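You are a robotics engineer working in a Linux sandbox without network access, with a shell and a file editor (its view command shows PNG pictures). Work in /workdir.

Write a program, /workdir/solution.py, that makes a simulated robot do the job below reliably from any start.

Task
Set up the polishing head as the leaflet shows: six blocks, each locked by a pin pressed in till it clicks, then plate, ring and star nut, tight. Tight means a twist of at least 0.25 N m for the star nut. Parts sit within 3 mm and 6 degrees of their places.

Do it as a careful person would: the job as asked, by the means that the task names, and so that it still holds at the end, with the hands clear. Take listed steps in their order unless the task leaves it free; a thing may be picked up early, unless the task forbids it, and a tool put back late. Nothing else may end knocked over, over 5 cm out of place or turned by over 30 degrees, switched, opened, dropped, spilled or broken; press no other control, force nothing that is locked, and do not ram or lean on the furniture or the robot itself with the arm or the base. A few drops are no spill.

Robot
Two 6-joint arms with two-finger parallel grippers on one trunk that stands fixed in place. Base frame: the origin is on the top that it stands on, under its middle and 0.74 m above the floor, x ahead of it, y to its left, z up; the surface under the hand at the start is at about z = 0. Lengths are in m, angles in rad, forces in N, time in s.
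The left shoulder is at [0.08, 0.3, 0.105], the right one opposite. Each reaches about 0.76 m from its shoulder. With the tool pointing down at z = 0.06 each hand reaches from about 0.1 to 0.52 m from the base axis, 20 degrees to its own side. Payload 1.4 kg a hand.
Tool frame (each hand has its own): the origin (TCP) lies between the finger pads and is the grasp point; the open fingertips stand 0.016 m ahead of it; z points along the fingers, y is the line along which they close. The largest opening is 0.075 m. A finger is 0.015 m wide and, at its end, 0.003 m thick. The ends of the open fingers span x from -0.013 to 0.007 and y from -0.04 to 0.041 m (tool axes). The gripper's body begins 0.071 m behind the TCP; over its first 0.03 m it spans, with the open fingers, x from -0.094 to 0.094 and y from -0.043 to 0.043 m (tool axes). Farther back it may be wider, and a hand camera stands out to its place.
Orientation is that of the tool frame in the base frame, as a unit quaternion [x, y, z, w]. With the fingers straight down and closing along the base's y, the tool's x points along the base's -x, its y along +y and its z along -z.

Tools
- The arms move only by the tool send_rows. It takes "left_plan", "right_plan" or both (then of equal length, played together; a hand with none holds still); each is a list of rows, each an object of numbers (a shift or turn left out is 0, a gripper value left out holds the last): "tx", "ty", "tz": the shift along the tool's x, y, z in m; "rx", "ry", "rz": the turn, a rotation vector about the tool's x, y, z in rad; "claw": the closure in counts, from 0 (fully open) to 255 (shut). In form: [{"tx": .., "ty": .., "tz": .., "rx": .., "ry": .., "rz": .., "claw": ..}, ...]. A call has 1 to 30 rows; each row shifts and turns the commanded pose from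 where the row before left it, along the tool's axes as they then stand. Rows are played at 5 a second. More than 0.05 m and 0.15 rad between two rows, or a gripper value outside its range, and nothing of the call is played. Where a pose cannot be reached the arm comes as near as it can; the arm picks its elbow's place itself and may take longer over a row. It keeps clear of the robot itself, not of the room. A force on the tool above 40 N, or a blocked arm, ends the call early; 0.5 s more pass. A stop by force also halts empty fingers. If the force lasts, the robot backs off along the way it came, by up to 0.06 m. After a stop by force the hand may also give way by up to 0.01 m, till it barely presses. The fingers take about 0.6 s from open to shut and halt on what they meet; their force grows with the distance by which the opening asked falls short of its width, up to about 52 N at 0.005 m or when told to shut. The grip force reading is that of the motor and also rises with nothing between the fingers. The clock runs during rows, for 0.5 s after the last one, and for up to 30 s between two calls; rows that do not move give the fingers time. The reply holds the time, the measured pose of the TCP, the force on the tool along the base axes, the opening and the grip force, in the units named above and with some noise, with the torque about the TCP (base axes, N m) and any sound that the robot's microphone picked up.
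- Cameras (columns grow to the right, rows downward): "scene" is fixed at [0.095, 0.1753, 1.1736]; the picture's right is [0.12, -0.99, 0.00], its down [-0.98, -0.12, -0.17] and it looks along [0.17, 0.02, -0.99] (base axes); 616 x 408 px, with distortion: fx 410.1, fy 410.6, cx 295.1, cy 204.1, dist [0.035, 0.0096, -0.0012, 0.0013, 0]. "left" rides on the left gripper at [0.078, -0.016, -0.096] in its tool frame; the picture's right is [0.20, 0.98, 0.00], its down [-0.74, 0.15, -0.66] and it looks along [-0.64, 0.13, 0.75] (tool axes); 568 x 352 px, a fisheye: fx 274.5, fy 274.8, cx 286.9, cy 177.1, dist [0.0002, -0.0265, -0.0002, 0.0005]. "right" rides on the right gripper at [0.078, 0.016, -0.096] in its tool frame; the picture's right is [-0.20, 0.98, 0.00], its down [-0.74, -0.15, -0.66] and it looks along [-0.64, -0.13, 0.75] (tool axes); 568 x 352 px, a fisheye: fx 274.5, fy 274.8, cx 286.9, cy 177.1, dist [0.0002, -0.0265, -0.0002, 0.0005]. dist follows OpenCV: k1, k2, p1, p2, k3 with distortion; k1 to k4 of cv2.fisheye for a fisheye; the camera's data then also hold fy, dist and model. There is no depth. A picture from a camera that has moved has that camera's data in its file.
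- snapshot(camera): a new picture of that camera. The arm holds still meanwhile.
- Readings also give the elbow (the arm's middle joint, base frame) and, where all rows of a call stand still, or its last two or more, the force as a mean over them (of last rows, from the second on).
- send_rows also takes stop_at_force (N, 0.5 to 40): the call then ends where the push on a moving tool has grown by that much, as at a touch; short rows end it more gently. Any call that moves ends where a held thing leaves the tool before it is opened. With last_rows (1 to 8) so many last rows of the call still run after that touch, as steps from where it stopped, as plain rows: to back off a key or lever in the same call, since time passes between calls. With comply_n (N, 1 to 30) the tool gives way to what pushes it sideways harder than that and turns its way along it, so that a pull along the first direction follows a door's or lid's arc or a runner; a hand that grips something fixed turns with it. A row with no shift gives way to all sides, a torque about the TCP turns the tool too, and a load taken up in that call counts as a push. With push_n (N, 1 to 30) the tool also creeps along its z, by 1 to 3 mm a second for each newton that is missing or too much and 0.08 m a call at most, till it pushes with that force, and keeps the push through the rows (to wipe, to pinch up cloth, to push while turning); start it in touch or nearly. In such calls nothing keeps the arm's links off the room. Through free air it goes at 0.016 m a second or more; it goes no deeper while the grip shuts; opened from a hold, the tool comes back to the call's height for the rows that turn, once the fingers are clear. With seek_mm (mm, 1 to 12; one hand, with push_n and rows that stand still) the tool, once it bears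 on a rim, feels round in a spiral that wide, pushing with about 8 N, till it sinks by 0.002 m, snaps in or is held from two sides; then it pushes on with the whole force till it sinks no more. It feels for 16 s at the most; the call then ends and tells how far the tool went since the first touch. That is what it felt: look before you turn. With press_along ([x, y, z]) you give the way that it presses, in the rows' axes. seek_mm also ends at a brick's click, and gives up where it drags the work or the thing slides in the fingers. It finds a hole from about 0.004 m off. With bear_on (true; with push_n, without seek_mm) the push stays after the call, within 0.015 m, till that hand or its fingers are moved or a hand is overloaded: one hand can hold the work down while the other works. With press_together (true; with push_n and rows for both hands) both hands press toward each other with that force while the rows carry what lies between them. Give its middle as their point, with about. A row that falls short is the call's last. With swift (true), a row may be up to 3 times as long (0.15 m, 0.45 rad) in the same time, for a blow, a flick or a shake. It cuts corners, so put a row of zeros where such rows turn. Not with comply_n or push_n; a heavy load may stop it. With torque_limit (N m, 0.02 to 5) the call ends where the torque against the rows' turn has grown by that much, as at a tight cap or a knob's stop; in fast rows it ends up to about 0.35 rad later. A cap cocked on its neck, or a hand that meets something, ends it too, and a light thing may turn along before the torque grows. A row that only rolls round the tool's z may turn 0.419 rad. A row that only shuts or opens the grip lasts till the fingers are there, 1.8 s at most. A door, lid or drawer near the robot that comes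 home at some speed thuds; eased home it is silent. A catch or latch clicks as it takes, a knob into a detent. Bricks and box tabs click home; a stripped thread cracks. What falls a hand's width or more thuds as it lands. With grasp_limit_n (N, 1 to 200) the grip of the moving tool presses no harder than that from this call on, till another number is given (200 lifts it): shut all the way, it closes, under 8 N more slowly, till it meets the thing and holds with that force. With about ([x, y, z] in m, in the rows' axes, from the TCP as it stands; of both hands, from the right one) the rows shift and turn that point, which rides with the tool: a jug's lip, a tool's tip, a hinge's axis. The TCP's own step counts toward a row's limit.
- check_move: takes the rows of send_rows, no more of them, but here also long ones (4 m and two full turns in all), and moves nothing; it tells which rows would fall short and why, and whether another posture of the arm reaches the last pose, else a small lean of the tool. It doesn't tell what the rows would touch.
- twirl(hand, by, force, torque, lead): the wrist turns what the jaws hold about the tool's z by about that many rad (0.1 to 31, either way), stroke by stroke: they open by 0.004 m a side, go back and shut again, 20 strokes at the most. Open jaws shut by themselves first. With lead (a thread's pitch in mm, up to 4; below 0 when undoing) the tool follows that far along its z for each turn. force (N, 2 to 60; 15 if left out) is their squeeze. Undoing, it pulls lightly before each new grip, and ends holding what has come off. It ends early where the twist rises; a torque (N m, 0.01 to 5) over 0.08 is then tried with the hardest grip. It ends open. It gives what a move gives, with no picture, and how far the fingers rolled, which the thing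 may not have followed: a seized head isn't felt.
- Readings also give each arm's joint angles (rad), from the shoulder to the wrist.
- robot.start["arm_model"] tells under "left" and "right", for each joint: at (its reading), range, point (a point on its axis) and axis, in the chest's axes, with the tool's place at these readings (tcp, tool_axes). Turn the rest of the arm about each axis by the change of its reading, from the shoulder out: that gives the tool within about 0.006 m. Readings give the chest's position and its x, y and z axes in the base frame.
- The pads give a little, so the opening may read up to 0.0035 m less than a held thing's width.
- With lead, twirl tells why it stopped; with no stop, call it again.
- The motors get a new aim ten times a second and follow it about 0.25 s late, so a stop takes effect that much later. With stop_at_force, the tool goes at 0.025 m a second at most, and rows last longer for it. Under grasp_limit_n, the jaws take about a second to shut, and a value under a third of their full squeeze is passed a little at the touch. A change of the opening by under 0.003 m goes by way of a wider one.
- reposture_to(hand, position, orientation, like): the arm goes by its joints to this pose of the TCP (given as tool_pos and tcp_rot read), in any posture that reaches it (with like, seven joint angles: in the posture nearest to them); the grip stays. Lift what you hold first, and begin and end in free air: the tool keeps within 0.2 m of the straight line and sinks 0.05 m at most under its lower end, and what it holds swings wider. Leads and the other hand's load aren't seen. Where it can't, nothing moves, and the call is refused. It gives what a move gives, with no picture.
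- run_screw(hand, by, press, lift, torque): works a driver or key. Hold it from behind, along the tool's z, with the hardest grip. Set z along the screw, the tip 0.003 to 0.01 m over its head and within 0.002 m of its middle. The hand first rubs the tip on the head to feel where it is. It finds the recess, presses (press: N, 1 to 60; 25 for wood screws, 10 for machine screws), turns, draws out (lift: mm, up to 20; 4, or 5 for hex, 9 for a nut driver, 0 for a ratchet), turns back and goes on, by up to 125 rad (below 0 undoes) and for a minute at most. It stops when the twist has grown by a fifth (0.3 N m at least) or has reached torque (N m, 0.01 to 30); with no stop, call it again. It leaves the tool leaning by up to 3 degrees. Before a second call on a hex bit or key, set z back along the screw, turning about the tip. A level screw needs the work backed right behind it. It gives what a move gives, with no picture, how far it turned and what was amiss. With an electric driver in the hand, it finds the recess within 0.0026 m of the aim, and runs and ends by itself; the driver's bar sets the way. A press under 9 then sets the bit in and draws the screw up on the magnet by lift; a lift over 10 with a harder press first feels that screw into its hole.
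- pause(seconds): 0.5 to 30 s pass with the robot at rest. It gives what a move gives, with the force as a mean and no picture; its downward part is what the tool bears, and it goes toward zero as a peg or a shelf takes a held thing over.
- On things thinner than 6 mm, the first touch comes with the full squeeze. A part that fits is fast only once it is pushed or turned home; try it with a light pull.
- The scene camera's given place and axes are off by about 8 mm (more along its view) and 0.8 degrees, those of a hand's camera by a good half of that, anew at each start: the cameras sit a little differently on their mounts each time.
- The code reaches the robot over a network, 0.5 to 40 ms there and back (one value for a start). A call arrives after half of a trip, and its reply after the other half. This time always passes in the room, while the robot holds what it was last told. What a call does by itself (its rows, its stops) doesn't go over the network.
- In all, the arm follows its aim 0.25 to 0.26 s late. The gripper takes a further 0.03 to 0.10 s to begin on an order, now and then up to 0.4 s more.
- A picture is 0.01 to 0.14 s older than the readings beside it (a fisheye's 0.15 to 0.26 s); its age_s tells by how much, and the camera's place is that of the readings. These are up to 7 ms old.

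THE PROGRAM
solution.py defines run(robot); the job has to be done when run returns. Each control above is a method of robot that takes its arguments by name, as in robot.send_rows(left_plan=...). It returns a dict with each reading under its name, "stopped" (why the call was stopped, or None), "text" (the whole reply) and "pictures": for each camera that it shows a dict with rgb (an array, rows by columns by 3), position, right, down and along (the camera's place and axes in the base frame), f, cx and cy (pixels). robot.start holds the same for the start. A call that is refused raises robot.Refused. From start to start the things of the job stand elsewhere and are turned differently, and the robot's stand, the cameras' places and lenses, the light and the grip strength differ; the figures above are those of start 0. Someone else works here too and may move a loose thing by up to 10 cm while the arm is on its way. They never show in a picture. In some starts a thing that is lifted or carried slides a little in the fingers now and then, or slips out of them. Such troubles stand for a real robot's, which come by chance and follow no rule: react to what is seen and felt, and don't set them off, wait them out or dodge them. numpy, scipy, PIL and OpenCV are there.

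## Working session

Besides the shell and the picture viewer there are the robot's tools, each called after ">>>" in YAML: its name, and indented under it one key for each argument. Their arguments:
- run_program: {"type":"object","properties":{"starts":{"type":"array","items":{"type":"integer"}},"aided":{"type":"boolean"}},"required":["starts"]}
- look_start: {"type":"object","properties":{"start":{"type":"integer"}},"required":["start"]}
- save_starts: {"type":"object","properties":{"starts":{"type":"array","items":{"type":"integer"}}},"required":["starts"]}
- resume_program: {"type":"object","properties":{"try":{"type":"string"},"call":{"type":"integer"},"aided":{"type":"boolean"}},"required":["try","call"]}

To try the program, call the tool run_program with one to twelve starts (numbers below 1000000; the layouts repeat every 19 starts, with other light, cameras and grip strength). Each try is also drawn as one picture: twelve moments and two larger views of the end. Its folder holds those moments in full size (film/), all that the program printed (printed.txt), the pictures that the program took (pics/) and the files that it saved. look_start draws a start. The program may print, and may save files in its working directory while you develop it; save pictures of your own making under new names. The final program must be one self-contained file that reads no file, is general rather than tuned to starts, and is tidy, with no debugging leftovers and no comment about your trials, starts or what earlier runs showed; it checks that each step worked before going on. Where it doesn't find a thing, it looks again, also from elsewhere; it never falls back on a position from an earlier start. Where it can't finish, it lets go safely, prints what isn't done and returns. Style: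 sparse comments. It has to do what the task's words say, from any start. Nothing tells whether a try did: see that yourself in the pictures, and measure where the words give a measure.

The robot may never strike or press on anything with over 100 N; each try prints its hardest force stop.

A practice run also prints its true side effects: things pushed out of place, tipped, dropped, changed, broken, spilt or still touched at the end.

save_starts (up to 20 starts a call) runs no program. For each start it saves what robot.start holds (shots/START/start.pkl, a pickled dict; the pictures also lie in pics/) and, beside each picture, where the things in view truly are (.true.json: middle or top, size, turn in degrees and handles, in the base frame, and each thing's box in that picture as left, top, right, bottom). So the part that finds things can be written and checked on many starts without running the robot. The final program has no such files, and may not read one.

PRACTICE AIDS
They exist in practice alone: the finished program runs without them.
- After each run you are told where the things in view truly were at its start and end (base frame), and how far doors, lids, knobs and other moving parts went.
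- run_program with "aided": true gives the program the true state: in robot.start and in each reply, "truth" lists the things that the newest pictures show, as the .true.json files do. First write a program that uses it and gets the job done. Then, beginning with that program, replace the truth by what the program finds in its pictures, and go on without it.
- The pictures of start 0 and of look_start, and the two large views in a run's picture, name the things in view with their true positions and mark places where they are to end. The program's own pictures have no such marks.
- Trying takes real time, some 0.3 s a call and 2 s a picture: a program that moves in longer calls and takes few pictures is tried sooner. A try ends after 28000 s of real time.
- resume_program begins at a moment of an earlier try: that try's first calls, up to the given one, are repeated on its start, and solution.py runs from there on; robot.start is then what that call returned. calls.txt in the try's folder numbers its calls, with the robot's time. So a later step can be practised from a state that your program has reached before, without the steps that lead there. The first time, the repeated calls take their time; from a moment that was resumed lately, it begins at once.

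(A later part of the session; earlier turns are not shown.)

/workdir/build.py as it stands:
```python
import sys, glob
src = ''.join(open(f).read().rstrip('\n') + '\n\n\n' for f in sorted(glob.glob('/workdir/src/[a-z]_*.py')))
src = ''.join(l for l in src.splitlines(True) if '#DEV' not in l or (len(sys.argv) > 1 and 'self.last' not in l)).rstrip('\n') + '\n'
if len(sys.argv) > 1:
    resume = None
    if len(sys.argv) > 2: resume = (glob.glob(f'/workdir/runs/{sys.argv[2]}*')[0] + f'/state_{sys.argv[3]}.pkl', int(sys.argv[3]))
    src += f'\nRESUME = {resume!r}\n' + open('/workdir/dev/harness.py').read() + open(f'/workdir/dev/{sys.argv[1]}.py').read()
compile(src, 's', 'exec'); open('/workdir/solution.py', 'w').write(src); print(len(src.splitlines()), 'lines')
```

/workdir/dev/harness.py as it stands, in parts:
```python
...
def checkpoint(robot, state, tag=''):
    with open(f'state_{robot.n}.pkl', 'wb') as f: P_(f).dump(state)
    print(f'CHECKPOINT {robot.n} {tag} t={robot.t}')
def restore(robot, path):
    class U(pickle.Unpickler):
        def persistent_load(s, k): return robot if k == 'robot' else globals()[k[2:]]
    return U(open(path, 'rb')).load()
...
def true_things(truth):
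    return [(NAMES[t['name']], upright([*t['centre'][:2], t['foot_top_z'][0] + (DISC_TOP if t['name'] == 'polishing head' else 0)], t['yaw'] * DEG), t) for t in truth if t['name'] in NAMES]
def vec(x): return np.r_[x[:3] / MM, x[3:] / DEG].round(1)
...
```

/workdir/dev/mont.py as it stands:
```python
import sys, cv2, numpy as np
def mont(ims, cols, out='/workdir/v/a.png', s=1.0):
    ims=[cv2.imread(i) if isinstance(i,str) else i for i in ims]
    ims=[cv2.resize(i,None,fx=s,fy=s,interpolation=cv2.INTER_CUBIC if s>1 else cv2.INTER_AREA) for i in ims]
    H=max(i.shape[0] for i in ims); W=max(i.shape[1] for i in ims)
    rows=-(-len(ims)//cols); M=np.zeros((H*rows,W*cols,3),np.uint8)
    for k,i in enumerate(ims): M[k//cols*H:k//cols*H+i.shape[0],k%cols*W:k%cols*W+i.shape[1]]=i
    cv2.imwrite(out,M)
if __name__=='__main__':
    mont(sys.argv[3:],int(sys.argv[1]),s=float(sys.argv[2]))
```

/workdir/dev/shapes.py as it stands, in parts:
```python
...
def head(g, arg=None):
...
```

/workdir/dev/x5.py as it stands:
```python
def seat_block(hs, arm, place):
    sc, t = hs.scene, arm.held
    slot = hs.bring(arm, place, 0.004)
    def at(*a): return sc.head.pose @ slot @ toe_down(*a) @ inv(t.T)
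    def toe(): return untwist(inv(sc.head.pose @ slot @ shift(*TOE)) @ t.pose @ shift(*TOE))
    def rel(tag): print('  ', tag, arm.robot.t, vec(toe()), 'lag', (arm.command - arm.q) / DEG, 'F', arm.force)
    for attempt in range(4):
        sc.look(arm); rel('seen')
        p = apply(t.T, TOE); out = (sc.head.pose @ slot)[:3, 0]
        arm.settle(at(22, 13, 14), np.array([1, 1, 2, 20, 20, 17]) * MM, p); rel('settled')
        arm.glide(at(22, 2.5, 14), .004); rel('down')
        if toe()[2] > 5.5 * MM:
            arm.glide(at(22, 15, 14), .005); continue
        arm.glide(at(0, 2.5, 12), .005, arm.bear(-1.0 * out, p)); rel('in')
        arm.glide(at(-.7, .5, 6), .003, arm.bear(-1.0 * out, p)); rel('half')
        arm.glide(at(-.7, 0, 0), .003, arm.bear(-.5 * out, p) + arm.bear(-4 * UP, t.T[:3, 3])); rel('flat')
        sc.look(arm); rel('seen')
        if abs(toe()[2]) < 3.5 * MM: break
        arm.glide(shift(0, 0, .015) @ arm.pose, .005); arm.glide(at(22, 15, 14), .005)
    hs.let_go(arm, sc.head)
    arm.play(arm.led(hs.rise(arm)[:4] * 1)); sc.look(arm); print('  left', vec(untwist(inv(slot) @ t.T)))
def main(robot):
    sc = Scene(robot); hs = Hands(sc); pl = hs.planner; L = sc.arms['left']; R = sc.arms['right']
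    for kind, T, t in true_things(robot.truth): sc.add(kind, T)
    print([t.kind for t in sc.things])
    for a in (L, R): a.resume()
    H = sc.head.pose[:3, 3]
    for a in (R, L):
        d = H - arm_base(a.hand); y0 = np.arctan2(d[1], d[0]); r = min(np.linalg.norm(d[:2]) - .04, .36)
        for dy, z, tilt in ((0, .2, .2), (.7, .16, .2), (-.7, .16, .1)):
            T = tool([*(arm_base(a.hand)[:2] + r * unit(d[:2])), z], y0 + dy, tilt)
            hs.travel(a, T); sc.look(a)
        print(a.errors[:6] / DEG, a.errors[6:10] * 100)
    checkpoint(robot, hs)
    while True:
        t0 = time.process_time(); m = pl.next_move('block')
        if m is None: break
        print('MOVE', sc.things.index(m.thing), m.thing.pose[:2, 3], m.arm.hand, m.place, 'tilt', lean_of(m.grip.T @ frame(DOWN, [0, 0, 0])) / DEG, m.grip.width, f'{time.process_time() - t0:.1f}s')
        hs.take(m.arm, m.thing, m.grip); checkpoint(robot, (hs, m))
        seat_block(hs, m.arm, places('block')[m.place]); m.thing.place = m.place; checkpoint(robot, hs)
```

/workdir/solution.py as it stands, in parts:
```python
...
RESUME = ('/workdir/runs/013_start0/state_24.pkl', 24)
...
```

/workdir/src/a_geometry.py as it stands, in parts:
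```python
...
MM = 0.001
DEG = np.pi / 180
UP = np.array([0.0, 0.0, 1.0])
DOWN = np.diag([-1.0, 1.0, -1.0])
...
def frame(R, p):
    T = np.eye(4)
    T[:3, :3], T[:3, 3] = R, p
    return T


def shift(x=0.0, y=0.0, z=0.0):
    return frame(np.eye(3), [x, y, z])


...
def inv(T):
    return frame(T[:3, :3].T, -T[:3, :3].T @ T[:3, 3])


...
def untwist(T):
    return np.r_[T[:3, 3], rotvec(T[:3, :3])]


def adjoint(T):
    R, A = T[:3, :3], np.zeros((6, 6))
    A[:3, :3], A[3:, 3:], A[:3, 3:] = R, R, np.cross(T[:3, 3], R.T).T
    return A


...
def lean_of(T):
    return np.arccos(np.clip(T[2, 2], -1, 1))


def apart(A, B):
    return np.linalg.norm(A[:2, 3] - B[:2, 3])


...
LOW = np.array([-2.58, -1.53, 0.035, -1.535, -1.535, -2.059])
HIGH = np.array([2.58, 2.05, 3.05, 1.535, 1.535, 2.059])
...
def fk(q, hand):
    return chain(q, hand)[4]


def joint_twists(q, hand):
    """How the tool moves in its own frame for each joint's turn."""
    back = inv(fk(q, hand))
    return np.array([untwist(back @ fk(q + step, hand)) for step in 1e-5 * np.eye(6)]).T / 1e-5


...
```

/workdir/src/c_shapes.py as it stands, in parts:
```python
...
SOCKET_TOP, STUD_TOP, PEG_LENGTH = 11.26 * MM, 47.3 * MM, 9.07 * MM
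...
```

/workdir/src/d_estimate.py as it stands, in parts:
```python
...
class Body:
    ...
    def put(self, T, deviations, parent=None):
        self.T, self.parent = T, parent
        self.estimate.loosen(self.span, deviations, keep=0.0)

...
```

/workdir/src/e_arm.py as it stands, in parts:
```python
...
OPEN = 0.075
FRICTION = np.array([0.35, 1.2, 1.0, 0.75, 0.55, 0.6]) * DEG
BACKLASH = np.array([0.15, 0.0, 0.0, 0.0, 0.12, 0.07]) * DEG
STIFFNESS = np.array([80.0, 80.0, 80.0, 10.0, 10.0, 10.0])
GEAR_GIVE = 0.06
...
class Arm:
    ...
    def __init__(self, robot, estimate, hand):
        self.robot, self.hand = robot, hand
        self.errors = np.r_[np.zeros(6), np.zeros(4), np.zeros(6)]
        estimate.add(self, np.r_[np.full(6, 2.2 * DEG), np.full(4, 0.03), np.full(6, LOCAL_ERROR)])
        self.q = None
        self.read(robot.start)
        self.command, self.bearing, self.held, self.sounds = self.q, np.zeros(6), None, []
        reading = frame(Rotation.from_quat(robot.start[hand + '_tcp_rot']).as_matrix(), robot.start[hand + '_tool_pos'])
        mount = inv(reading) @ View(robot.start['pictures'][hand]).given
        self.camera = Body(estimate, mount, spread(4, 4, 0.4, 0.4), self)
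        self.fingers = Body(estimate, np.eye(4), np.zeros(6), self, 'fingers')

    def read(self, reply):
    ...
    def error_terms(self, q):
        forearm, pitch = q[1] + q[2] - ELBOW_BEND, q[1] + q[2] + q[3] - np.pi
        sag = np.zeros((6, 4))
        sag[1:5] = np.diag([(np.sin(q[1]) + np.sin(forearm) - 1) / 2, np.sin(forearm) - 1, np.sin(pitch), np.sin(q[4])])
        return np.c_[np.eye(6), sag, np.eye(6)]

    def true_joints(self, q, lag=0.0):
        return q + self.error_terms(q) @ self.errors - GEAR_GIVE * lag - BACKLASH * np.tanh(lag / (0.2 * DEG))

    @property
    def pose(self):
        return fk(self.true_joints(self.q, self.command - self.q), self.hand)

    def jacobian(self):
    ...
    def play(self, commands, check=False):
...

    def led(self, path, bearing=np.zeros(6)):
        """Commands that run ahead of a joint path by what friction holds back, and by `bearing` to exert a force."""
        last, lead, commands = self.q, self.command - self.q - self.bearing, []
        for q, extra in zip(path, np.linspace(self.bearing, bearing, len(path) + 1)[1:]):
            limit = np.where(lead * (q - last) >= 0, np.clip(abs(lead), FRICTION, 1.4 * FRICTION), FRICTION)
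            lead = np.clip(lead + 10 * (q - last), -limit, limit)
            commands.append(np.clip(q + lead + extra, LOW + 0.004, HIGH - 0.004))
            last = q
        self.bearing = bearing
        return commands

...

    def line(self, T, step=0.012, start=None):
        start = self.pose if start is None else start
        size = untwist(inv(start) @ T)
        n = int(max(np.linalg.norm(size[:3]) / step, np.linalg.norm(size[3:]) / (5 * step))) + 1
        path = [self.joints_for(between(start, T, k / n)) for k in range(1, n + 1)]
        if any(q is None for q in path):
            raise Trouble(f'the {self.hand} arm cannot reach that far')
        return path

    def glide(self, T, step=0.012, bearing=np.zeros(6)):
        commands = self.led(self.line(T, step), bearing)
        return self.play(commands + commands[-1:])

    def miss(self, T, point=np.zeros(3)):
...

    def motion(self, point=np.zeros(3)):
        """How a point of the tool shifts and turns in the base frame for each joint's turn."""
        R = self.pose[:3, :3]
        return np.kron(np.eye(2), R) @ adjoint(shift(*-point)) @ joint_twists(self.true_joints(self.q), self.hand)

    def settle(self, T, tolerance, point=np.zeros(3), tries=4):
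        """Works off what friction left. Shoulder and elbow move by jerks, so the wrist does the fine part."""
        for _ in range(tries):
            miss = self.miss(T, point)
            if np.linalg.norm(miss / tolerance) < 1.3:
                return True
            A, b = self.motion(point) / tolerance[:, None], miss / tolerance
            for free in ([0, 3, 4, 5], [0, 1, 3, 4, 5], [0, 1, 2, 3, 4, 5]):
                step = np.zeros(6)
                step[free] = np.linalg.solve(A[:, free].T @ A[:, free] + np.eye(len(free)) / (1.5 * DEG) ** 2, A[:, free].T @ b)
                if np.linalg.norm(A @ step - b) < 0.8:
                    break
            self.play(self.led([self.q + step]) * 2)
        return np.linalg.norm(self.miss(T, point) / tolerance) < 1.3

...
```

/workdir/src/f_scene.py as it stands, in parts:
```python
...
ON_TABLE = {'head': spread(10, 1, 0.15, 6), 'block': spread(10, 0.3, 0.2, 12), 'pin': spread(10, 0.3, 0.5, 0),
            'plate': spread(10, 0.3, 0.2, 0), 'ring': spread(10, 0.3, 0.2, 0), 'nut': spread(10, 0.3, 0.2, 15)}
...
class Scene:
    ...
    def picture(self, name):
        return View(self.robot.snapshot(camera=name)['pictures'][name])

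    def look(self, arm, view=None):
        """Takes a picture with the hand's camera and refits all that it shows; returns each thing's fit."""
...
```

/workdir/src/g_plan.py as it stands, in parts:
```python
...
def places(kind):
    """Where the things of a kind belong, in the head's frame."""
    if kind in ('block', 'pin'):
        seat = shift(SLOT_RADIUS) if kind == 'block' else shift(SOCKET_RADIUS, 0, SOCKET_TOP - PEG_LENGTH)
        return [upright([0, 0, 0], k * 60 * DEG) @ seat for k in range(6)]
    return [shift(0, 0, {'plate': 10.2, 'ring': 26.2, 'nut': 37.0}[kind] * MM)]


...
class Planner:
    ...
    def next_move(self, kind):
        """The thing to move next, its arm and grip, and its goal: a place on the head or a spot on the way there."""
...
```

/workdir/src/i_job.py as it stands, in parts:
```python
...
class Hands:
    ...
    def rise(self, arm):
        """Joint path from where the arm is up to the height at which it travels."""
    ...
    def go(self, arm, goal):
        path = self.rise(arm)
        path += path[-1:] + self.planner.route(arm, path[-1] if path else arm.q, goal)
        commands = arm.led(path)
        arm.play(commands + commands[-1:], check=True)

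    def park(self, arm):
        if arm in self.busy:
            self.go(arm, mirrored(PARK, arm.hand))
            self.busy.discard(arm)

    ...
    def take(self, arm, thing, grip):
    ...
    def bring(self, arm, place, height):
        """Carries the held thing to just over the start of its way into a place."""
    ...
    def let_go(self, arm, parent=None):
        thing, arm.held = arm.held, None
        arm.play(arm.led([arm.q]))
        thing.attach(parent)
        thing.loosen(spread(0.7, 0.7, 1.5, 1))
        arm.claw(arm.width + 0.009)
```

View /workdir/v/a.png

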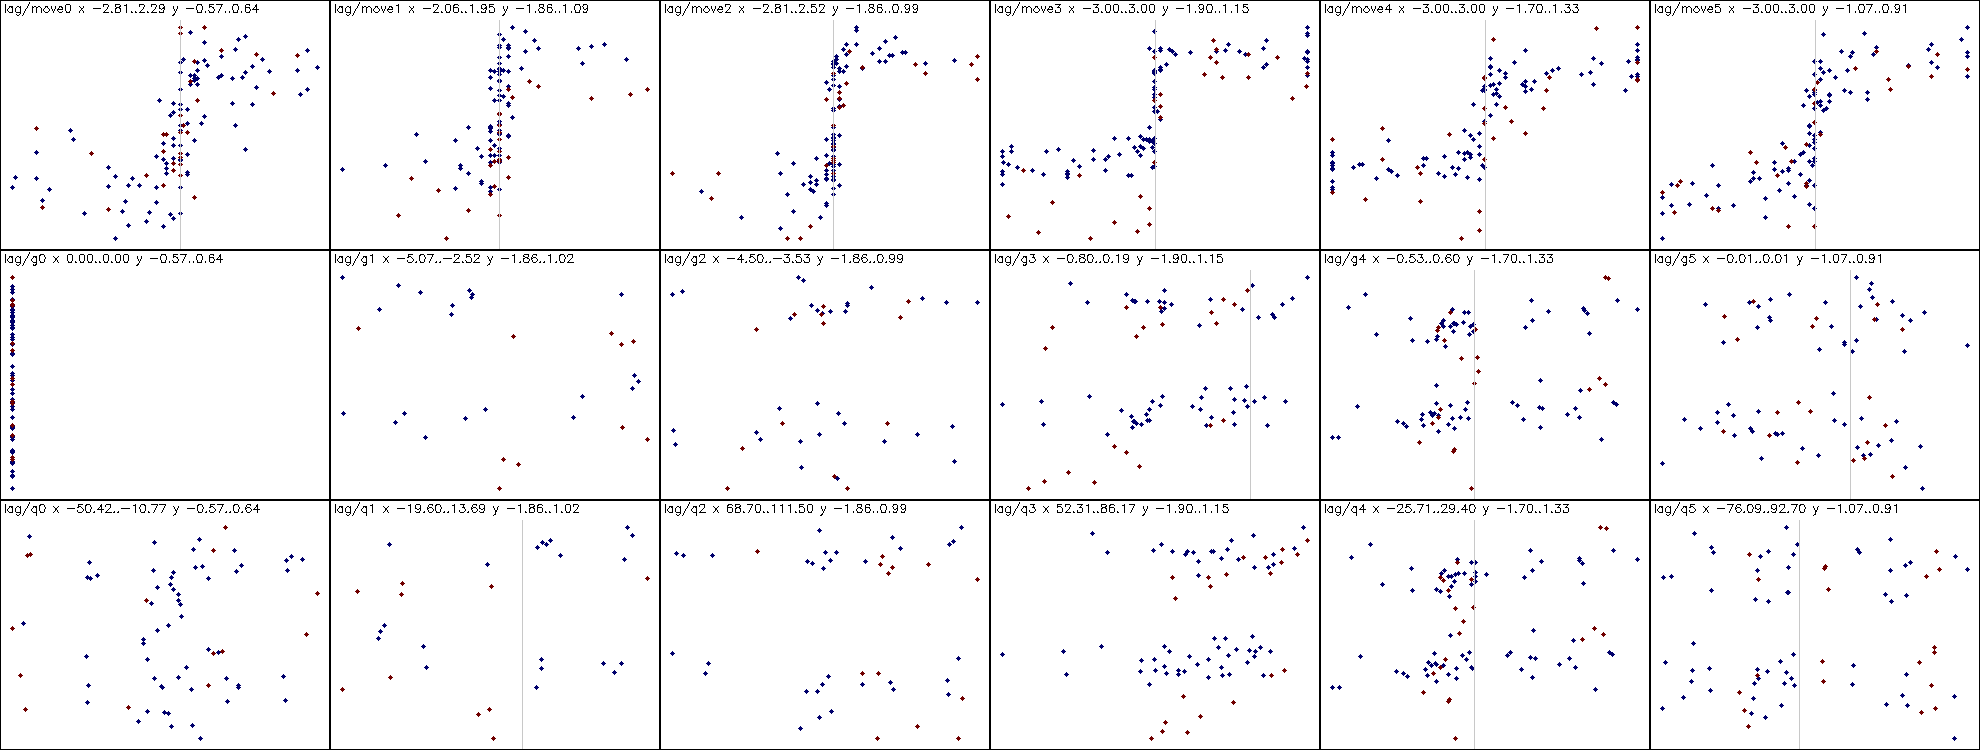

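```bash
cd /workdir && python3 - <<'EOF'
p='/workdir/src/e_arm.py'; s=open(p).read()
s=s.replace('''FRICTION = np.array([0.35, 1.2, 1.0, 0.75, 0.55, 0.6]) * DEG
BACKLASH = np.array([0.15, 0.0, 0.0, 0.0, 0.12, 0.07]) * DEG
''','''FRICTION = np.array([[-0.35, -1.1, -1.2, -0.75, -0.55, -0.55], [0.35, 0.85, 0.75, 0.75, 0.55, 0.55]]) * DEG
BACKLASH = np.array([0.12, 0.1, 0.1, 0.08, 0.08, 0.06]) * DEG
WEIGHT = {'block': 1.5, 'plate': 1.5}
''')
s=s.replace("self.command, self.bearing, self.held, self.sounds = self.q, np.zeros(6), None, []","self.command, self.bearing, self.friction, self.held = self.q, np.zeros(6), FRICTION.copy(), None")
s=s.replace('''    def true_joints(self, q, lag=0.0):
        return q + self.error_terms(q) @ self.errors - GEAR_GIVE * lag - BACKLASH * np.tanh(lag / (0.2 * DEG))

    @property
    def pose(self):
        return fk(self.true_joints(self.q, self.command - self.q), self.hand)
''','''    def true_joints(self, q):
        return q + self.error_terms(q) @ self.errors

    def slack(self, q, lag):
        """What the gears give under the torque that lag and gravity put on them."""
        gravity = np.array([0, -0.055, -0.05, 0.185 * np.sin(q[1:4].sum() - np.pi), 0.113 * np.sin(q[4]), 0])
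        return GEAR_GIVE * lag + BACKLASH * (np.tanh((lag + gravity) / (0.15 * DEG)) + [0, 1, 1, 0, 0, 0])

    @property
    def pose(self):
        q = self.true_joints(self.q)
        return fk(q - self.slack(q, self.command - self.q), self.hand)
''')
i=s.index('    def led(self'); j=s.index('    def line(self')
s=s[:i]+'''    def follow(self, path, push=None, rest=3, check=False):
        """Plays a joint path with commands that run ahead by what friction holds back.

        push: the further lead that exerts a force at the end. Without it the way is free and the friction is learned."""
        start = last = self.q
        lead, commands, run = self.command - self.q - self.bearing, [], np.zeros(6)
        bearing = np.zeros(6) if push is None else push.copy()
        if self.held:
            bearing += self.bear(WEIGHT.get(self.held.kind, 0.2) * UP, self.held.T[:3, 3], path[-1])
        for q, extra in zip(path, np.linspace(self.bearing, bearing, len(path) + 1)[1:]):
            lead = np.clip(lead + 10 * (q - last), *self.friction)
            run = np.where(run * (q - last) >= 0, run, 0) + q - last
            commands.append(np.clip(q + lead + extra, LOW + 0.004, HIGH - 0.004))
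            last = q
        self.bearing = bearing
        reply = self.play(commands + commands[-1:] * rest, check)
        if push is None and rest > 1:
            side = np.array([[-1], [1]])
            slid = (side * run > 0.25 * DEG) & (abs(self.q - start) > 0.15 * DEG)
            self.friction += 0.4 * slid * (self.command - self.q - bearing - self.friction)
            self.friction = FRICTION * np.clip(self.friction / FRICTION, 0.3, 2.0)
        return reply

    def bear(self, force, point, q=None):
        """The lead of the command at which a point of the tool exerts this force."""
        return self.motion(point, q)[:3].T @ force / STIFFNESS

'''+s[j:]
s=s.replace('''    def glide(self, T, step=0.012, bearing=np.zeros(6)):
        commands = self.led(self.line(T, step), bearing)
        return self.play(commands + commands[-1:])
''','''    def glide(self, T, step=0.012, push=None, rest=3):
        return self.follow(self.line(T, step), push, rest)
''')
s=s.replace('''    def motion(self, point=np.zeros(3)):
        """How a point of the tool shifts and turns in the base frame for each joint's turn."""
        R = self.pose[:3, :3]
        return np.kron(np.eye(2), R) @ adjoint(shift(*-point)) @ joint_twists(self.true_joints(self.q), self.hand)
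''','''    def motion(self, point, q=None):
        """How a point of the tool shifts and turns in the base frame for each joint's turn."""
        q = self.true_joints(self.q if q is None else q)
        return np.kron(np.eye(2), fk(q, self.hand)[:3, :3]) @ adjoint(shift(*-point)) @ joint_twists(q, self.hand)
''')
s=s.replace("self.play(self.led([self.q + step]) * 2)","self.follow([self.q + step])")
open(p,'w').write(s)
p='/workdir/src/i_job.py'; s=open(p).read()
s=s.replace('''        commands = arm.led(path)
        arm.play(commands + commands[-1:], check=True)
''','''        arm.follow(path, check=True)
''')
s=s.replace("        arm.play(arm.led([arm.q]))\n","        arm.follow([arm.q], np.zeros(6), 0)\n")
open(p,'w').write(s)
EOF
grep -n "def line" -A8 src/e_arm.py
```

```text
143:    def line(self, T, step=0.012, start=None):
144-        start = self.pose if start is None else start
145-        size = untwist(inv(start) @ T)
146-        n = int(max(np.linalg.norm(size[:3]) / step, np.linalg.norm(size[3:]) / (5 * step))) + 1
147-        path = [self.joints_for(between(start, T, k / n)) for k in range(1, n + 1)]
148-        if any(q is None for q in path):
149-            raise Trouble(f'the {self.hand} arm cannot reach that far')
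150-        return path
151-
```

```bash
cd /workdir && python3 - <<'EOF'
p='/workdir/src/e_arm.py'; s=open(p).read()
s=s.replace('''    def slack(self, q, lag):
        """What the gears give under the torque that lag and gravity put on them."""
''','''    def slack(self, q, lag):
        """What the gears give under the torque that lag and gravity put on them."""
        q = self.true_joints(q)
''')
s=s.replace('''    @property
    def pose(self):
        q = self.true_joints(self.q)
        return fk(q - self.slack(q, self.command - self.q), self.hand)
''','''    @property
    def links(self):
        return self.q - self.slack(self.q, self.command - self.q)

    @property
    def pose(self):
        return fk(self.true_joints(self.links), self.hand)
''')
s=s.replace("start = last = self.q\n","start, last = self.q, self.links\n")
s=s.replace("np.clip(q + lead + extra, LOW","np.clip(q + lead + extra + self.slack(q, lead + extra), LOW")
s=s.replace("self.follow([self.q + step])","self.follow([self.links + step])")
open(p,'w').write(s)
p='/workdir/src/i_job.py'; s=open(p).read()
s=s.replace("arm.follow([arm.q], np.zeros(6), 0)","arm.follow([arm.links], np.zeros(6), 0)")
open(p,'w').write(s)
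s=open('/workdir/dev/x5.py').read()
s=s.replace("arm.play(arm.led(hs.rise(arm)[:4] * 1))","arm.follow(hs.rise(arm)[:4])").replace("arm.glide(at(22, 2.5, 14), .004)","arm.glide(at(22, 2.5, 14), .004, np.zeros(6), 1)")
s=s.replace("arm.bear(-1.0 * out, p));","arm.bear(-1.0 * out, p), 0);")
i=s.index('def main')
s=s[:i]+'''def retruth(hs):
    sc = hs.scene
    for kind in ('block', 'pin', 'plate', 'ring', 'nut'):
        mine = [t for t in sc.things if t.kind == kind and t.parent is None]
        for k, T, _ in true_things(sc.robot.truth):
            if k == kind and mine and T[2, 3] < .02:
                t = min(mine, key=lambda t: apart(t.pose, T))
                if apart(t.pose, T) > .015: print('MOVED', kind, t.pose[:2, 3], T[:2, 3]); t.put(T, ON_TABLE[kind])
def fetch(hs, kind):
    sc = hs.scene
    for i in range(3):
        t0 = time.process_time(); m = hs.planner.next_move(kind)
        if m is None: return
        print('MOVE', sc.things.index(m.thing), m.thing.pose[:2, 3], m.arm.hand, m.place, 'tilt', lean_of(m.grip.T @ frame(DOWN, [0, 0, 0])) / DEG, m.grip.width, f'{time.process_time() - t0:.1f}s')
        try: hs.take(m.arm, m.thing, m.grip); checkpoint(sc.robot, (hs, m)); return m
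        except Trouble as e: print('TROUBLE', e); hs.park(m.arm); sc.picture('scene'); retruth(hs)
'''
open('/workdir/dev/common.py','w').write(s)
open('/workdir/dev/x7.py','w').write('''def main(robot):
    hs = restore(robot, RESUME[0]); sc = hs.scene
    for a in sc.arms.values(): a.friction = FRICTION.copy()
    while m := fetch(hs, 'block'):
        seat_block(hs, m.arm, places('block')[m.place]); m.thing.place = m.place; checkpoint(robot, hs); print(m.arm.friction / DEG)
    m = fetch(hs, 'pin')
''')
p='/workdir/build.py'; s=open(p).read()
s=s.replace("+ open(f'/workdir/dev/{sys.argv[1]}.py').read()","+ open('/workdir/dev/common.py').read() + open(f'/workdir/dev/{sys.argv[1]}.py').read()")
open(p,'w').write(s)
EOF
python3 build.py x7 013 117
```

```text
1275 lines
```

>>> resume_program:
  try: "runs/013_start0"
  call: 117
  aided: true

```text
start 0: the program ran to its end; ended at 354 s after 128 calls; force stops 0; side effects: ph pin5 is still touched; picture: runs/015_start0/film.png
truly, at the start (base frame, m): polishing head middle [0.336, 0.141, 0.04], turned -85.0 degrees; abrasive block middle [0.255, 0.341, 0.029], turned 178.0 degrees; abrasive block middle [0.133, 0.468, 0.029], turned 149.0 degrees; abrasive block middle [0.264, 0.606, 0.029], turned 96.0 degrees; abrasive block middle [0.408, 0.356, 0.029], turned 40.0 degrees; abrasive block middle [0.347, 0.472, 0.029], turned -40.0 degrees; abrasive block middle [0.462, 0.475, 0.029], turned 94.0 degrees; clamp plate middle [0.438, -0.139, 0.008], turned -13.0 degrees; water ring middle [0.468, -0.241, 0.006], turned -103.0 degrees; lock pin middle [0.179, -0.07, 0.021], turned -109.0 degrees; lock pin middle [0.161, -0.121, 0.021], turned -109.0 degrees; lock pin middle [0.292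, -0.329, 0.017], turned -169.0 degrees; lock pin middle [0.23, -0.088, 0.021], turned -109.0 degrees; lock pin middle [0.212, -0.139, 0.021], turned -109.0 degrees; lock pin middle [0.315, -0.252, 0.017], turned 117.0 degrees; star nut middle [0.403, -0.335, 0.008], turned -25.0 degrees
truly, at the end (base frame, m): polishing head middle [0.336, 0.141, 0.04], turned -85.0 degrees; abrasive block middle [0.262, 0.175, 0.061], turned 155.0 degrees; abrasive block middle [0.402, 0.187, 0.061], turned 35.0 degrees; abrasive block middle [0.41, 0.106, 0.061], turned -25.0 degrees; abrasive block middle [0.343, 0.059, 0.061], turned -86.0 degrees; abrasive block middle [0.269, 0.095, 0.061], turned -145.0 degrees; abrasive block middle [0.33, 0.222, 0.061], turned 95.0 degrees; clamp plate middle [0.438, -0.139, 0.008], turned -13.0 degrees; water ring middle [0.468, -0.241, 0.006], turned -103.0 degrees; lock pin middle [0.179, -0.07, 0.021], turned -109.0 degrees; lock pin middle [0.161, -0.121, 0.021], turned -109.0 degrees; lock pin middle [0.292, -0.329, 0.017], turned -169.0 degrees; lock pin middle [0.23, -0.088, 0.021], turned -109.0 degrees; lock pin middle [0.212, -0.139, 0.021], turned -109.0 degrees; lock pin middle [0.315, -0.254, 0.017], turned 117.0 degrees; star nut middle [0.403, -0.335, 0.008], turned -25.0 degrees
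k left 0.0s bl3:0.98/2
  [196] look left 0.0s bl3:0.91/1
   grip miss [ 0.  -0.  -1.4 -0.1  0.1 -0.3] gap 12.0
   width 0.0413 miss [-0.3 -0.5 -1.4 -0.2  0.2 -0.3]
CHECKPOINT 201  t=268.2
  [206] look left 0.4s he0:0.96/2 bl3:0.94/1 bl4:1.00/1 bl2:1.00/1 pl7:0.99/1
  [209] look left 0.5s he0:0.99/1 bl4:0.99/1 bl3:0.82/0 bl2:0.94/1 pl7:1.00/1 ri8:0.69/0
   seen 279.2 [ 19.7   1.4  19.    0.2 -13.6  -0.1] lag [ 0.21 -0.95  0.61 -2.26 -0.6  -0.3 ] F [ 2.67 -2.37 -0.48]
   settled 285.0 [ 21.6   2.9  12.5  -0.  -13.3   0.5] lag [-0.02  0.41  0.19 -1.98  0.72 -0.29] F [-1.51 -0.03 -1.35]
   down 286.3 [ 21.3   2.6   8.9   0.5 -14.3   0.3] lag [-0.51 -1.12  1.06 -2.79  0.13 -0.48] F [ 4.9 -2.3  3.9]
  [216] look left 0.5s he0:0.99/1 bl4:1.00/1 bl3:0.81/0 bl2:0.93/1 pl7:1.00/0 ri8:0.66/0
   seen 287.8 [ 19.2   2.6  14.1   0.4 -13.3   0.1] lag [-0.51  0.19 -1.59 -0.38 -0.7  -0.39] F [-5.33  3.59 -5.12]
   settled 291.1 [ 22.7   0.6  14.4   0.1 -13.9   0.1] lag [-0.49  0.48 -1.47 -1.83 -0.57  0.58] F [-3.65  2.6  -3.6 ]
   down 292.4 [ 18.1   0.2   2.1  -0.  -13.3   0.3] lag [-0.45  0.07  0.42 -2.58 -0.6   0.36] F [ 2.2 -0.5  1.8]
   in 293.7 [  1.7  -0.1   2.3  -0.3 -12.2   0.2] lag [-0.61 -1.75  0.85  1.92 -0.39 -0.46] F [ 6.4 -3.2 -1.4]
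   half 295.9 [-0.  -0.6  1.8 -0.1 -6.2 -0.1] lag [-0.23  0.52 -1.26  1.95 -0.64 -0.28] F [-4.2  2.2 -5. ]
   flat 298.6 [-0.5 -0.8  1.7 -0.3 -0.  -0. ] lag [ 0.25  1.47 -0.27  1.77 -0.36 -0.38] F [-5.16  1.8  -0.13]
  [223] look left 0.5s he0:0.80/1 bl4:0.99/1 bl6:1.00/1 bl3:0.89/0 bl2:0.92/1 pl7:1.00/0 ri8:0.72/0
   seen 298.6 [-0.4  0.1  1.  -0.2 -0.   0.1] lag [ 0.25  1.47 -0.27  1.77 -0.36 -0.38] F [-5.16  1.8  -0.13]
  [227] look left 0.4s he0:0.93/1 bl4:1.00/1 bl3:0.95/1 bl2:0.98/2 pl7:1.00/1 ri8:0.72/0
  left [-0.5  0.4  0.8  0.1 -0.2  0.2]
CHECKPOINT 227  t=302.9
[[-0.41 -1.24 -1.43 -1.36 -0.55 -0.43]
 [ 0.29  0.76  0.83  0.73  0.68  0.58]]
MOVE 11 [ 0.29 -0.33] right 4 tilt 29.99999999999999 0.0178 18.3s
  [233] look right 0.2s nu15:0.90/2 ri8:0.45/1! pl7:0.92/3
TROUBLE the pin is not where it was
MOVE 14 [ 0.32 -0.26] right 4 tilt 29.99999999999999 0.0178 11.7s
  [240] look right 0.4s he0:0.50/1 pi14:1.00/2 nu15:0.88/1 pl7:1.00/2 ri8:0.55/0! bl3:0.91/1
  [243] look right 0.3s pi11:1.00/1 pi14:0.97/1 nu15:0.95/1 pl7:0.99/0 ri8:0.50/1! bl3:0.67/0!
   grip miss [-0.7  0.3  0.4 -0.2 -0.2 -0.1] gap 12.0
   width 0.0164 miss [-1.1 -0.   0.3  0.  -0.  -0.1]
CHECKPOINT 245  t=353.6
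END calls 245 sim 353.6 real 361 waiting 314
```

```bash
cd /workdir && grep -v "look " runs/015_start0/printed.txt | cut -c1-170; grep -o "he0:[0-9./]*" runs/015_start0/printed.txt | tr '\n' ' '
```

```text
MOVE 5 [0.35 0.47] left 5 tilt 10.000000000000012 0.0554 2.0s
TROUBLE the block is not where it was
MOVED block [0.35 0.47] [0.41 0.49]
MOVE 5 [0.41 0.49] left 5 tilt 10.000000000000012 0.0554 2.1s
   grip miss [-0.5 -0.2 -1.5 -0.1 -0.  -0.1] gap 12.0
   width 0.0557 miss [-0.5 -0.3 -1.8 -0.2  0.1  0. ]
CHECKPOINT 139  t=180.8
   seen 192.0 [ 21.4  -1.4  15.5  -0.1 -13.6  -0.3] lag [-0.11  0.48  0.3  -0.39 -1.47 -0.22] F [ 0.6  -0.31 -0.45]
   settled 195.3 [ 20.9  -0.1  12.4  -0.2 -13.7   0. ] lag [-0.03  0.51  0.19 -0.04 -1.3   0.68] F [ 0.47  0.24 -0.46]
   down 196.6 [ 20.3  -0.4   1.2  -0.5 -13.8   0.2] lag [ 0.25  0.06  0.76 -0.58 -1.37  0.72] F [ 0.2 -0.6 -0.4]
   in 198.0 [ -0.   -1.1   0.8  -0.3 -11.8   0. ] lag [ 0.69  0.42 -1.72  0.68  1.02 -0.77] F [-5.4  0.6 -5. ]
   half 199.9 [-0.3  0.9  0.8  0.2 -6.2 -0.1] lag [-0.24 -1.51  0.5  -1.06  1.77  0.53] F [ 4.  -2.9 -1.2]
   flat 202.6 [-0.3  1.7  1.2  0.5 -0.  -0. ] lag [-0.25 -0.47  1.17 -0.84  1.65  0.31] F [ 3.08 -3.35  4.44]
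   seen 202.6 [-0.8  0.2  0.7  0.1  0.  -0. ] lag [-0.25 -0.47  1.17 -0.84  1.65  0.31] F [ 3.08 -3.35  4.44]
  left [-0.8 -0.1  1.   0.2  0.1 -0.2]
CHECKPOINT 158  t=207.9
[[-0.39 -0.94 -1.17 -0.65 -0.62 -0.45]
 [ 0.33  0.83  0.74  0.74  0.52  0.6 ]]
MOVE 2 [0.14 0.47] left 2 tilt 0.0 0.0554 1.2s
   grip miss [ 0.5 -0.5  0.4  0.1  0.  -0.2] gap 12.0
   width 0.0559 miss [ 0.7 -0.2  1.3  0.2 -0.1 -0.5]
CHECKPOINT 169  t=224.1
   seen 235.3 [ 20.7   0.7  13.4   0.8 -13.3   0. ] lag [ 0.25 -1.55  0.81 -0.77  0.1  -0.66] F [ 3.79 -2.59 -0.71]
   settled 237.2 [ 21.9  -0.6  12.5   0.5 -13.5   0.2] lag [ 0.27 -1.13  0.44 -0.25  1.35 -0.68] F [ 3.36 -2.34 -0.58]
   down 238.6 [ 20.2   1.1   0.6   0.7 -13.3  -0.1] lag [-0.41 -1.85  1.15 -1.13  1.53 -0.66] F [ 5.1 -3.1  1.1]
   in 239.9 [ -0.   -0.5   0.9   0.3 -12.   -0.3] lag [-0.5  -1.59  1.01  1.33 -1.23  0.81] F [ 6.6 -3.   0.4]
   half 241.8 [-0.4  0.9  1.2 -0.1 -5.9  0.2] lag [-0.02  0.59 -1.49  1.7  -1.16 -0.22] F [-5.9  3.8 -4.3]
   flat 244.4 [-1.9  0.8  1.   0.2  0.1  0.2] lag [ 0.26  1.44 -0.71  0.58 -1.83 -0.58] F [-5.59  1.83 -0.1 ]
   seen 244.4 [-0.6 -0.   0.8  0.  -0.   0.4] lag [ 0.26  1.44 -0.71  0.58 -1.83 -0.58] F [-5.59  1.83 -0.1 ]
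  left [-0.9  0.3  0.9 -0.2  0.1 -0. ]
CHECKPOINT 187  t=248.6
[[-0.43 -0.77 -1.32 -0.48 -0.55 -0.53]
 [ 0.32  0.72  0.88  0.74  0.83  0.52]]
MOVE 3 [0.27 0.61] left 1 tilt 10.000000000000012 0.04 0.6s
   grip miss [ 0.  -0.  -1.4 -0.1  0.1 -0.3] gap 12.0
   width 0.0413 miss [-0.3 -0.5 -1.4 -0.2  0.2 -0.3]
CHECKPOINT 201  t=268.2
   seen 279.2 [ 19.7   1.4  19.    0.2 -13.6  -0.1] lag [ 0.21 -0.95  0.61 -2.26 -0.6  -0.3 ] F [ 2.67 -2.37 -0.48]
   settled 285.0 [ 21.6   2.9  12.5  -0.  -13.3   0.5] lag [-0.02  0.41  0.19 -1.98  0.72 -0.29] F [-1.51 -0.03 -1.35]
   down 286.3 [ 21.3   2.6   8.9   0.5 -14.3   0.3] lag [-0.51 -1.12  1.06 -2.79  0.13 -0.48] F [ 4.9 -2.3  3.9]
   seen 287.8 [ 19.2   2.6  14.1   0.4 -13.3   0.1] lag [-0.51  0.19 -1.59 -0.38 -0.7  -0.39] F [-5.33  3.59 -5.12]
   settled 291.1 [ 22.7   0.6  14.4   0.1 -13.9   0.1] lag [-0.49  0.48 -1.47 -1.83 -0.57  0.58] F [-3.65  2.6  -3.6 ]
   down 292.4 [ 18.1   0.2   2.1  -0.  -13.3   0.3] lag [-0.45  0.07  0.42 -2.58 -0.6   0.36] F [ 2.2 -0.5  1.8]
   in 293.7 [  1.7  -0.1   2.3  -0.3 -12.2   0.2] lag [-0.61 -1.75  0.85  1.92 -0.39 -0.46] F [ 6.4 -3.2 -1.4]
   half 295.9 [-0.  -0.6  1.8 -0.1 -6.2 -0.1] lag [-0.23  0.52 -1.26  1.95 -0.64 -0.28] F [-4.2  2.2 -5. ]
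   flat 298.6 [-0.5 -0.8  1.7 -0.3 -0.  -0. ] lag [ 0.25  1.47 -0.27  1.77 -0.36 -0.38] F [-5.16  1.8  -0.13]
   seen 298.6 [-0.4  0.1  1.  -0.2 -0.   0.1] lag [ 0.25  1.47 -0.27  1.77 -0.36 -0.38] F [-5.16  1.8  -0.13]
  left [-0.5  0.4  0.8  0.1 -0.2  0.2]
CHECKPOINT 227  t=302.9
[[-0.41 -1.24 -1.43 -1.36 -0.55 -0.43]
 [ 0.29  0.76  0.83  0.73  0.68  0.58]]
MOVE 11 [ 0.29 -0.33] right 4 tilt 29.99999999999999 0.0178 18.3s
TROUBLE the pin is not where it was
MOVE 14 [ 0.32 -0.26] right 4 tilt 29.99999999999999 0.0178 11.7s
   grip miss [-0.7  0.3  0.4 -0.2 -0.2 -0.1] gap 12.0
   width 0.0164 miss [-1.1 -0.   0.3  0.  -0.  -0.1]
CHECKPOINT 245  t=353.6
END calls 245 sim 353.6 real 361 waiting 314
he0:0.87/1 he0:0.73/1 he0:0.67/1 he0:0.74/1 he0:0.89/1 he0:0.68/1 he0:0.62/1 he0:0.67/1 he0:0.96/2 he0:0.99/1 he0:0.99/1 he0:0.80/1 he0:0.93/1 he0:0.50/1 
```

```bash
cd /workdir && grep "look " runs/015_start0/printed.txt | cut -c1-150 | head -20; python3 dev/mont.py 2 0.8 runs/015_start0/fit_0233.jpg runs/015_start0/fit_0240.jpg runs/015_start0/fit_0243.jpg runs/015_start0/fit_0183.jpg
```

```text
  [123] look left 0.1s bl5:1.00/2 bl3:0.99/1
  [126] look left 0.1s bl3:0.96/1
  [133] look left 0.1s bl5:1.00/1 bl3:0.98/1
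  [136] look left 0.1s bl5:1.00/1 bl3:0.99/2
  [144] look left 0.6s he0:0.87/1 bl5:0.95/0 bl1:1.00/2 bl6:0.96/0 bl4:1.00/1 pi9:0.92/1 pi12:0.96/0 pi10:0.91/0 pi13:0.88/0 pl7:1.00/0
  [147] look left 0.6s he0:0.73/1 bl5:0.81/0 bl1:0.87/1 bl6:0.92/1 bl4:1.00/0 pi9:0.96/0 pi12:0.86/0 pi10:0.96/0 pi13:0.84/0 pl7:1.00/1
  [154] look left 0.6s he0:0.67/1 bl1:0.96/1 bl5:0.94/0 bl6:0.98/1 bl4:1.00/1 pi9:0.93/1 pi12:0.86/0 pi10:0.96/0 pi13:0.88/0 pl7:0.98/0
  [158] look left 0.5s he0:0.74/1 bl1:1.00/1 bl5:0.95/1 bl6:0.95/0 bl4:1.00/0 pi9:1.00/0 pi12:0.90/0 pi10:0.92/0 pi13:0.83/0 pl7:1.00/1
  [164] look left 0.1s bl2:0.99/2 bl3:0.97/1
  [167] look left 0.1s bl2:0.96/3 bl3:1.00/1
  [174] look left 0.5s he0:0.89/1 bl2:0.97/1 bl6:1.00/1 bl1:0.90/0 bl5:0.96/1 bl4:0.96/1 pl7:1.00/0
  [177] look left 0.5s he0:0.68/1 bl6:0.89/0 bl2:0.90/0 bl1:0.86/0 bl5:1.00/1 bl4:0.95/1
  [183] look left 0.4s he0:0.62/1 bl6:0.94/1 bl2:0.95/0 bl1:0.86/0 bl5:0.93/1 bl4:0.95/1 pi12:0.95/0
  [187] look left 0.4s he0:0.67/1 bl6:0.96/1 bl2:0.95/1 bl1:0.91/0 bl5:1.00/1 bl4:0.88/1
  [193] look left 0.0s bl3:0.98/2
  [196] look left 0.0s bl3:0.91/1
  [206] look left 0.4s he0:0.96/2 bl3:0.94/1 bl4:1.00/1 bl2:1.00/1 pl7:0.99/1
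  [209] look left 0.5s he0:0.99/1 bl4:0.99/1 bl3:0.82/0 bl2:0.94/1 pl7:1.00/1 ri8:0.69/0
  [216] look left 0.5s he0:0.99/1 bl4:1.00/1 bl3:0.81/0 bl2:0.93/1 pl7:1.00/0 ri8:0.66/0
  [223] look left 0.5s he0:0.80/1 bl4:0.99/1 bl6:1.00/1 bl3:0.89/0 bl2:0.92/1 pl7:1.00/0 ri8:0.72/0
```

View /workdir/v/a.png

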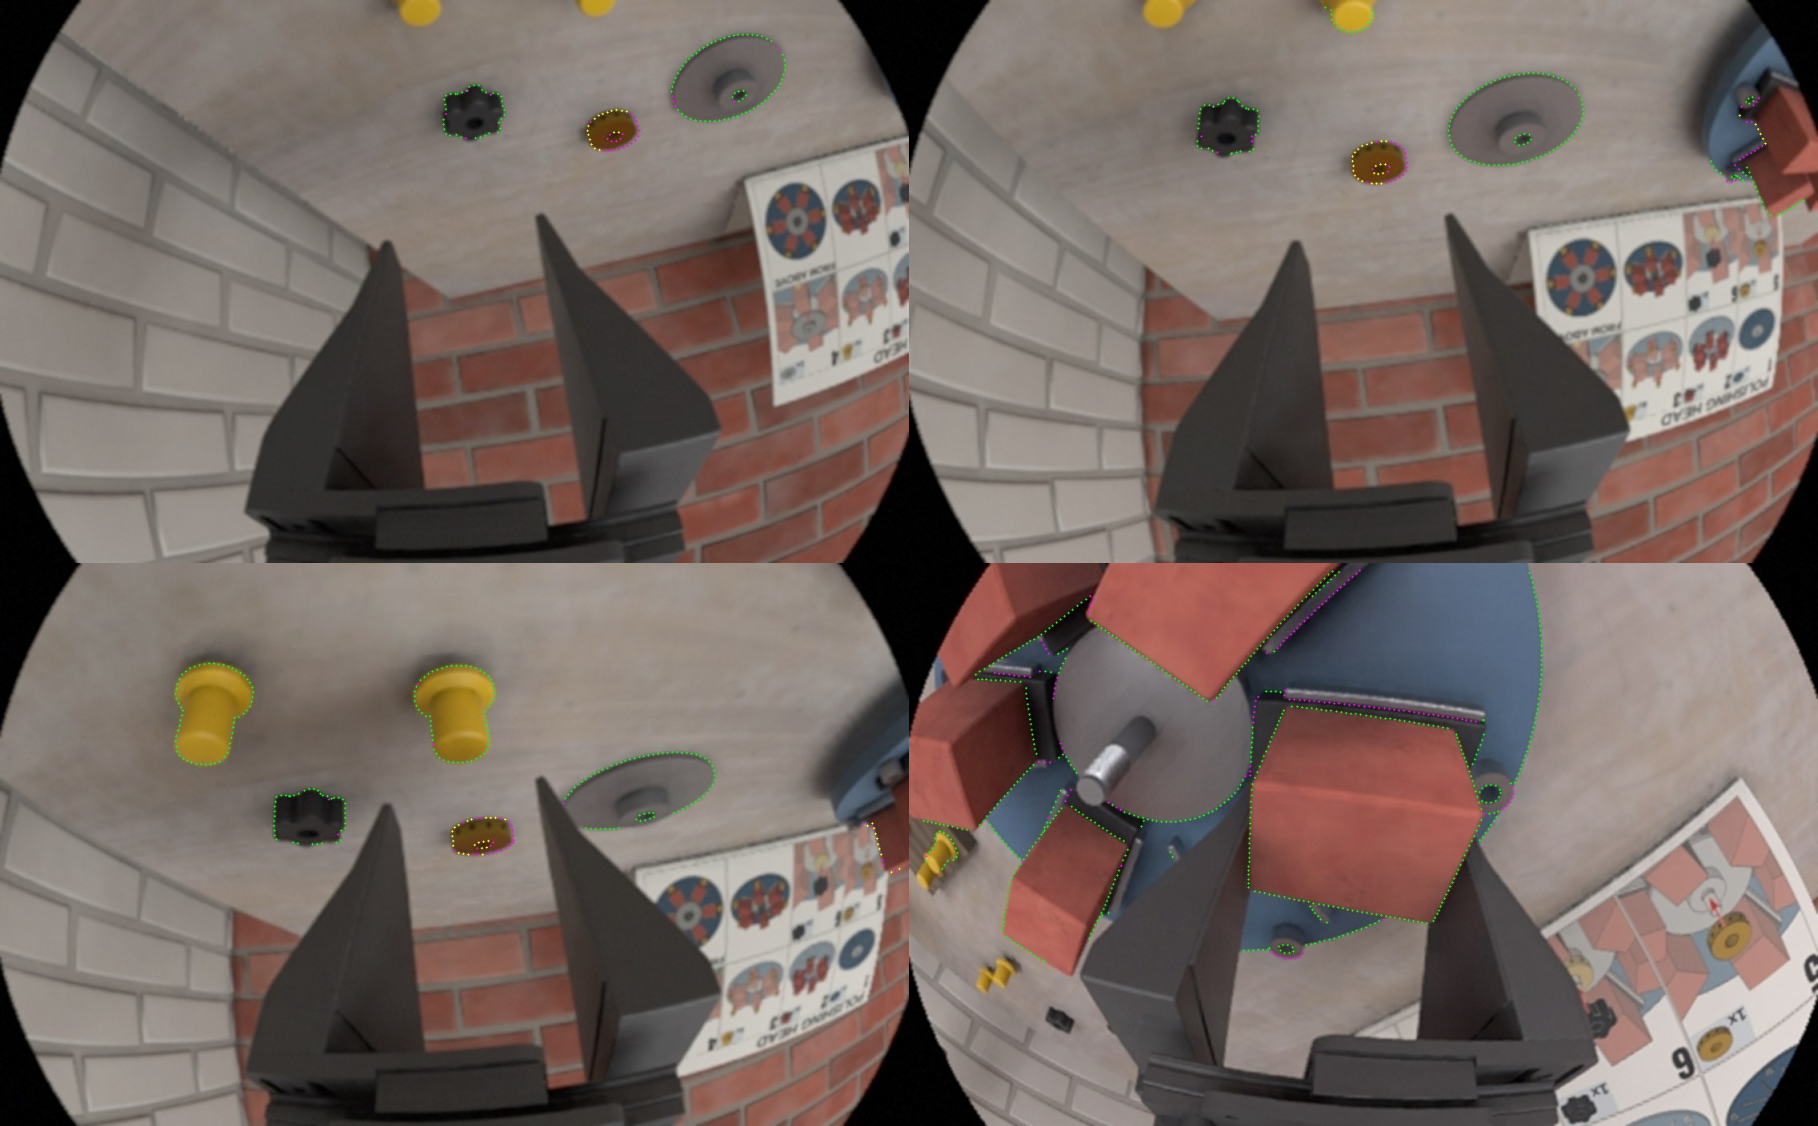

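```bash
cd /workdir && cat > dev/x8.py <<'EOF'
def main(robot):
    hs, m = restore(robot, RESUME[0]); sc = hs.scene; arm = m.arm; t = m.thing
    place = places('pin')[m.place]; slot = hs.bring(arm, place, 0.003); checkpoint(robot, (hs, m, slot))
    def at(x, y, h): return sc.head.pose @ slot @ shift(x * MM, y * MM, PEG_LENGTH + h * MM) @ inv(t.T)
    def rel(tag): print('  ', tag, arm.robot.t, vec(untwist(inv(sc.head.pose @ slot @ shift(0, 0, PEG_LENGTH)) @ t.pose)), 'lag', (arm.command - arm.q) / DEG, 'F', arm.force)
    print('hold', vec(untwist(m.grip.T @ t.T)), 'q', arm.q / DEG)
    for x, y in ((0, 0), (1, 0), (0, 1), (-1, 0), (0, -1), (0, 0)):
        sc.look(arm); rel('seen'); p = t.T[:3, 3]
        arm.settle(at(x, y, 1.5), np.array([.4, .4, 1., 35, 35, 100]) * MM, p); rel('settled'); sc.look(arm); rel('seen')
        arm.glide(at(x, y, -4), .002, np.zeros(6)); rel('down'); sc.look(arm); rel('seen')
        arm.glide(at(x, y, 4), .003)
EOF
python3 build.py x8 015 245
```

```text
1280 lines
```

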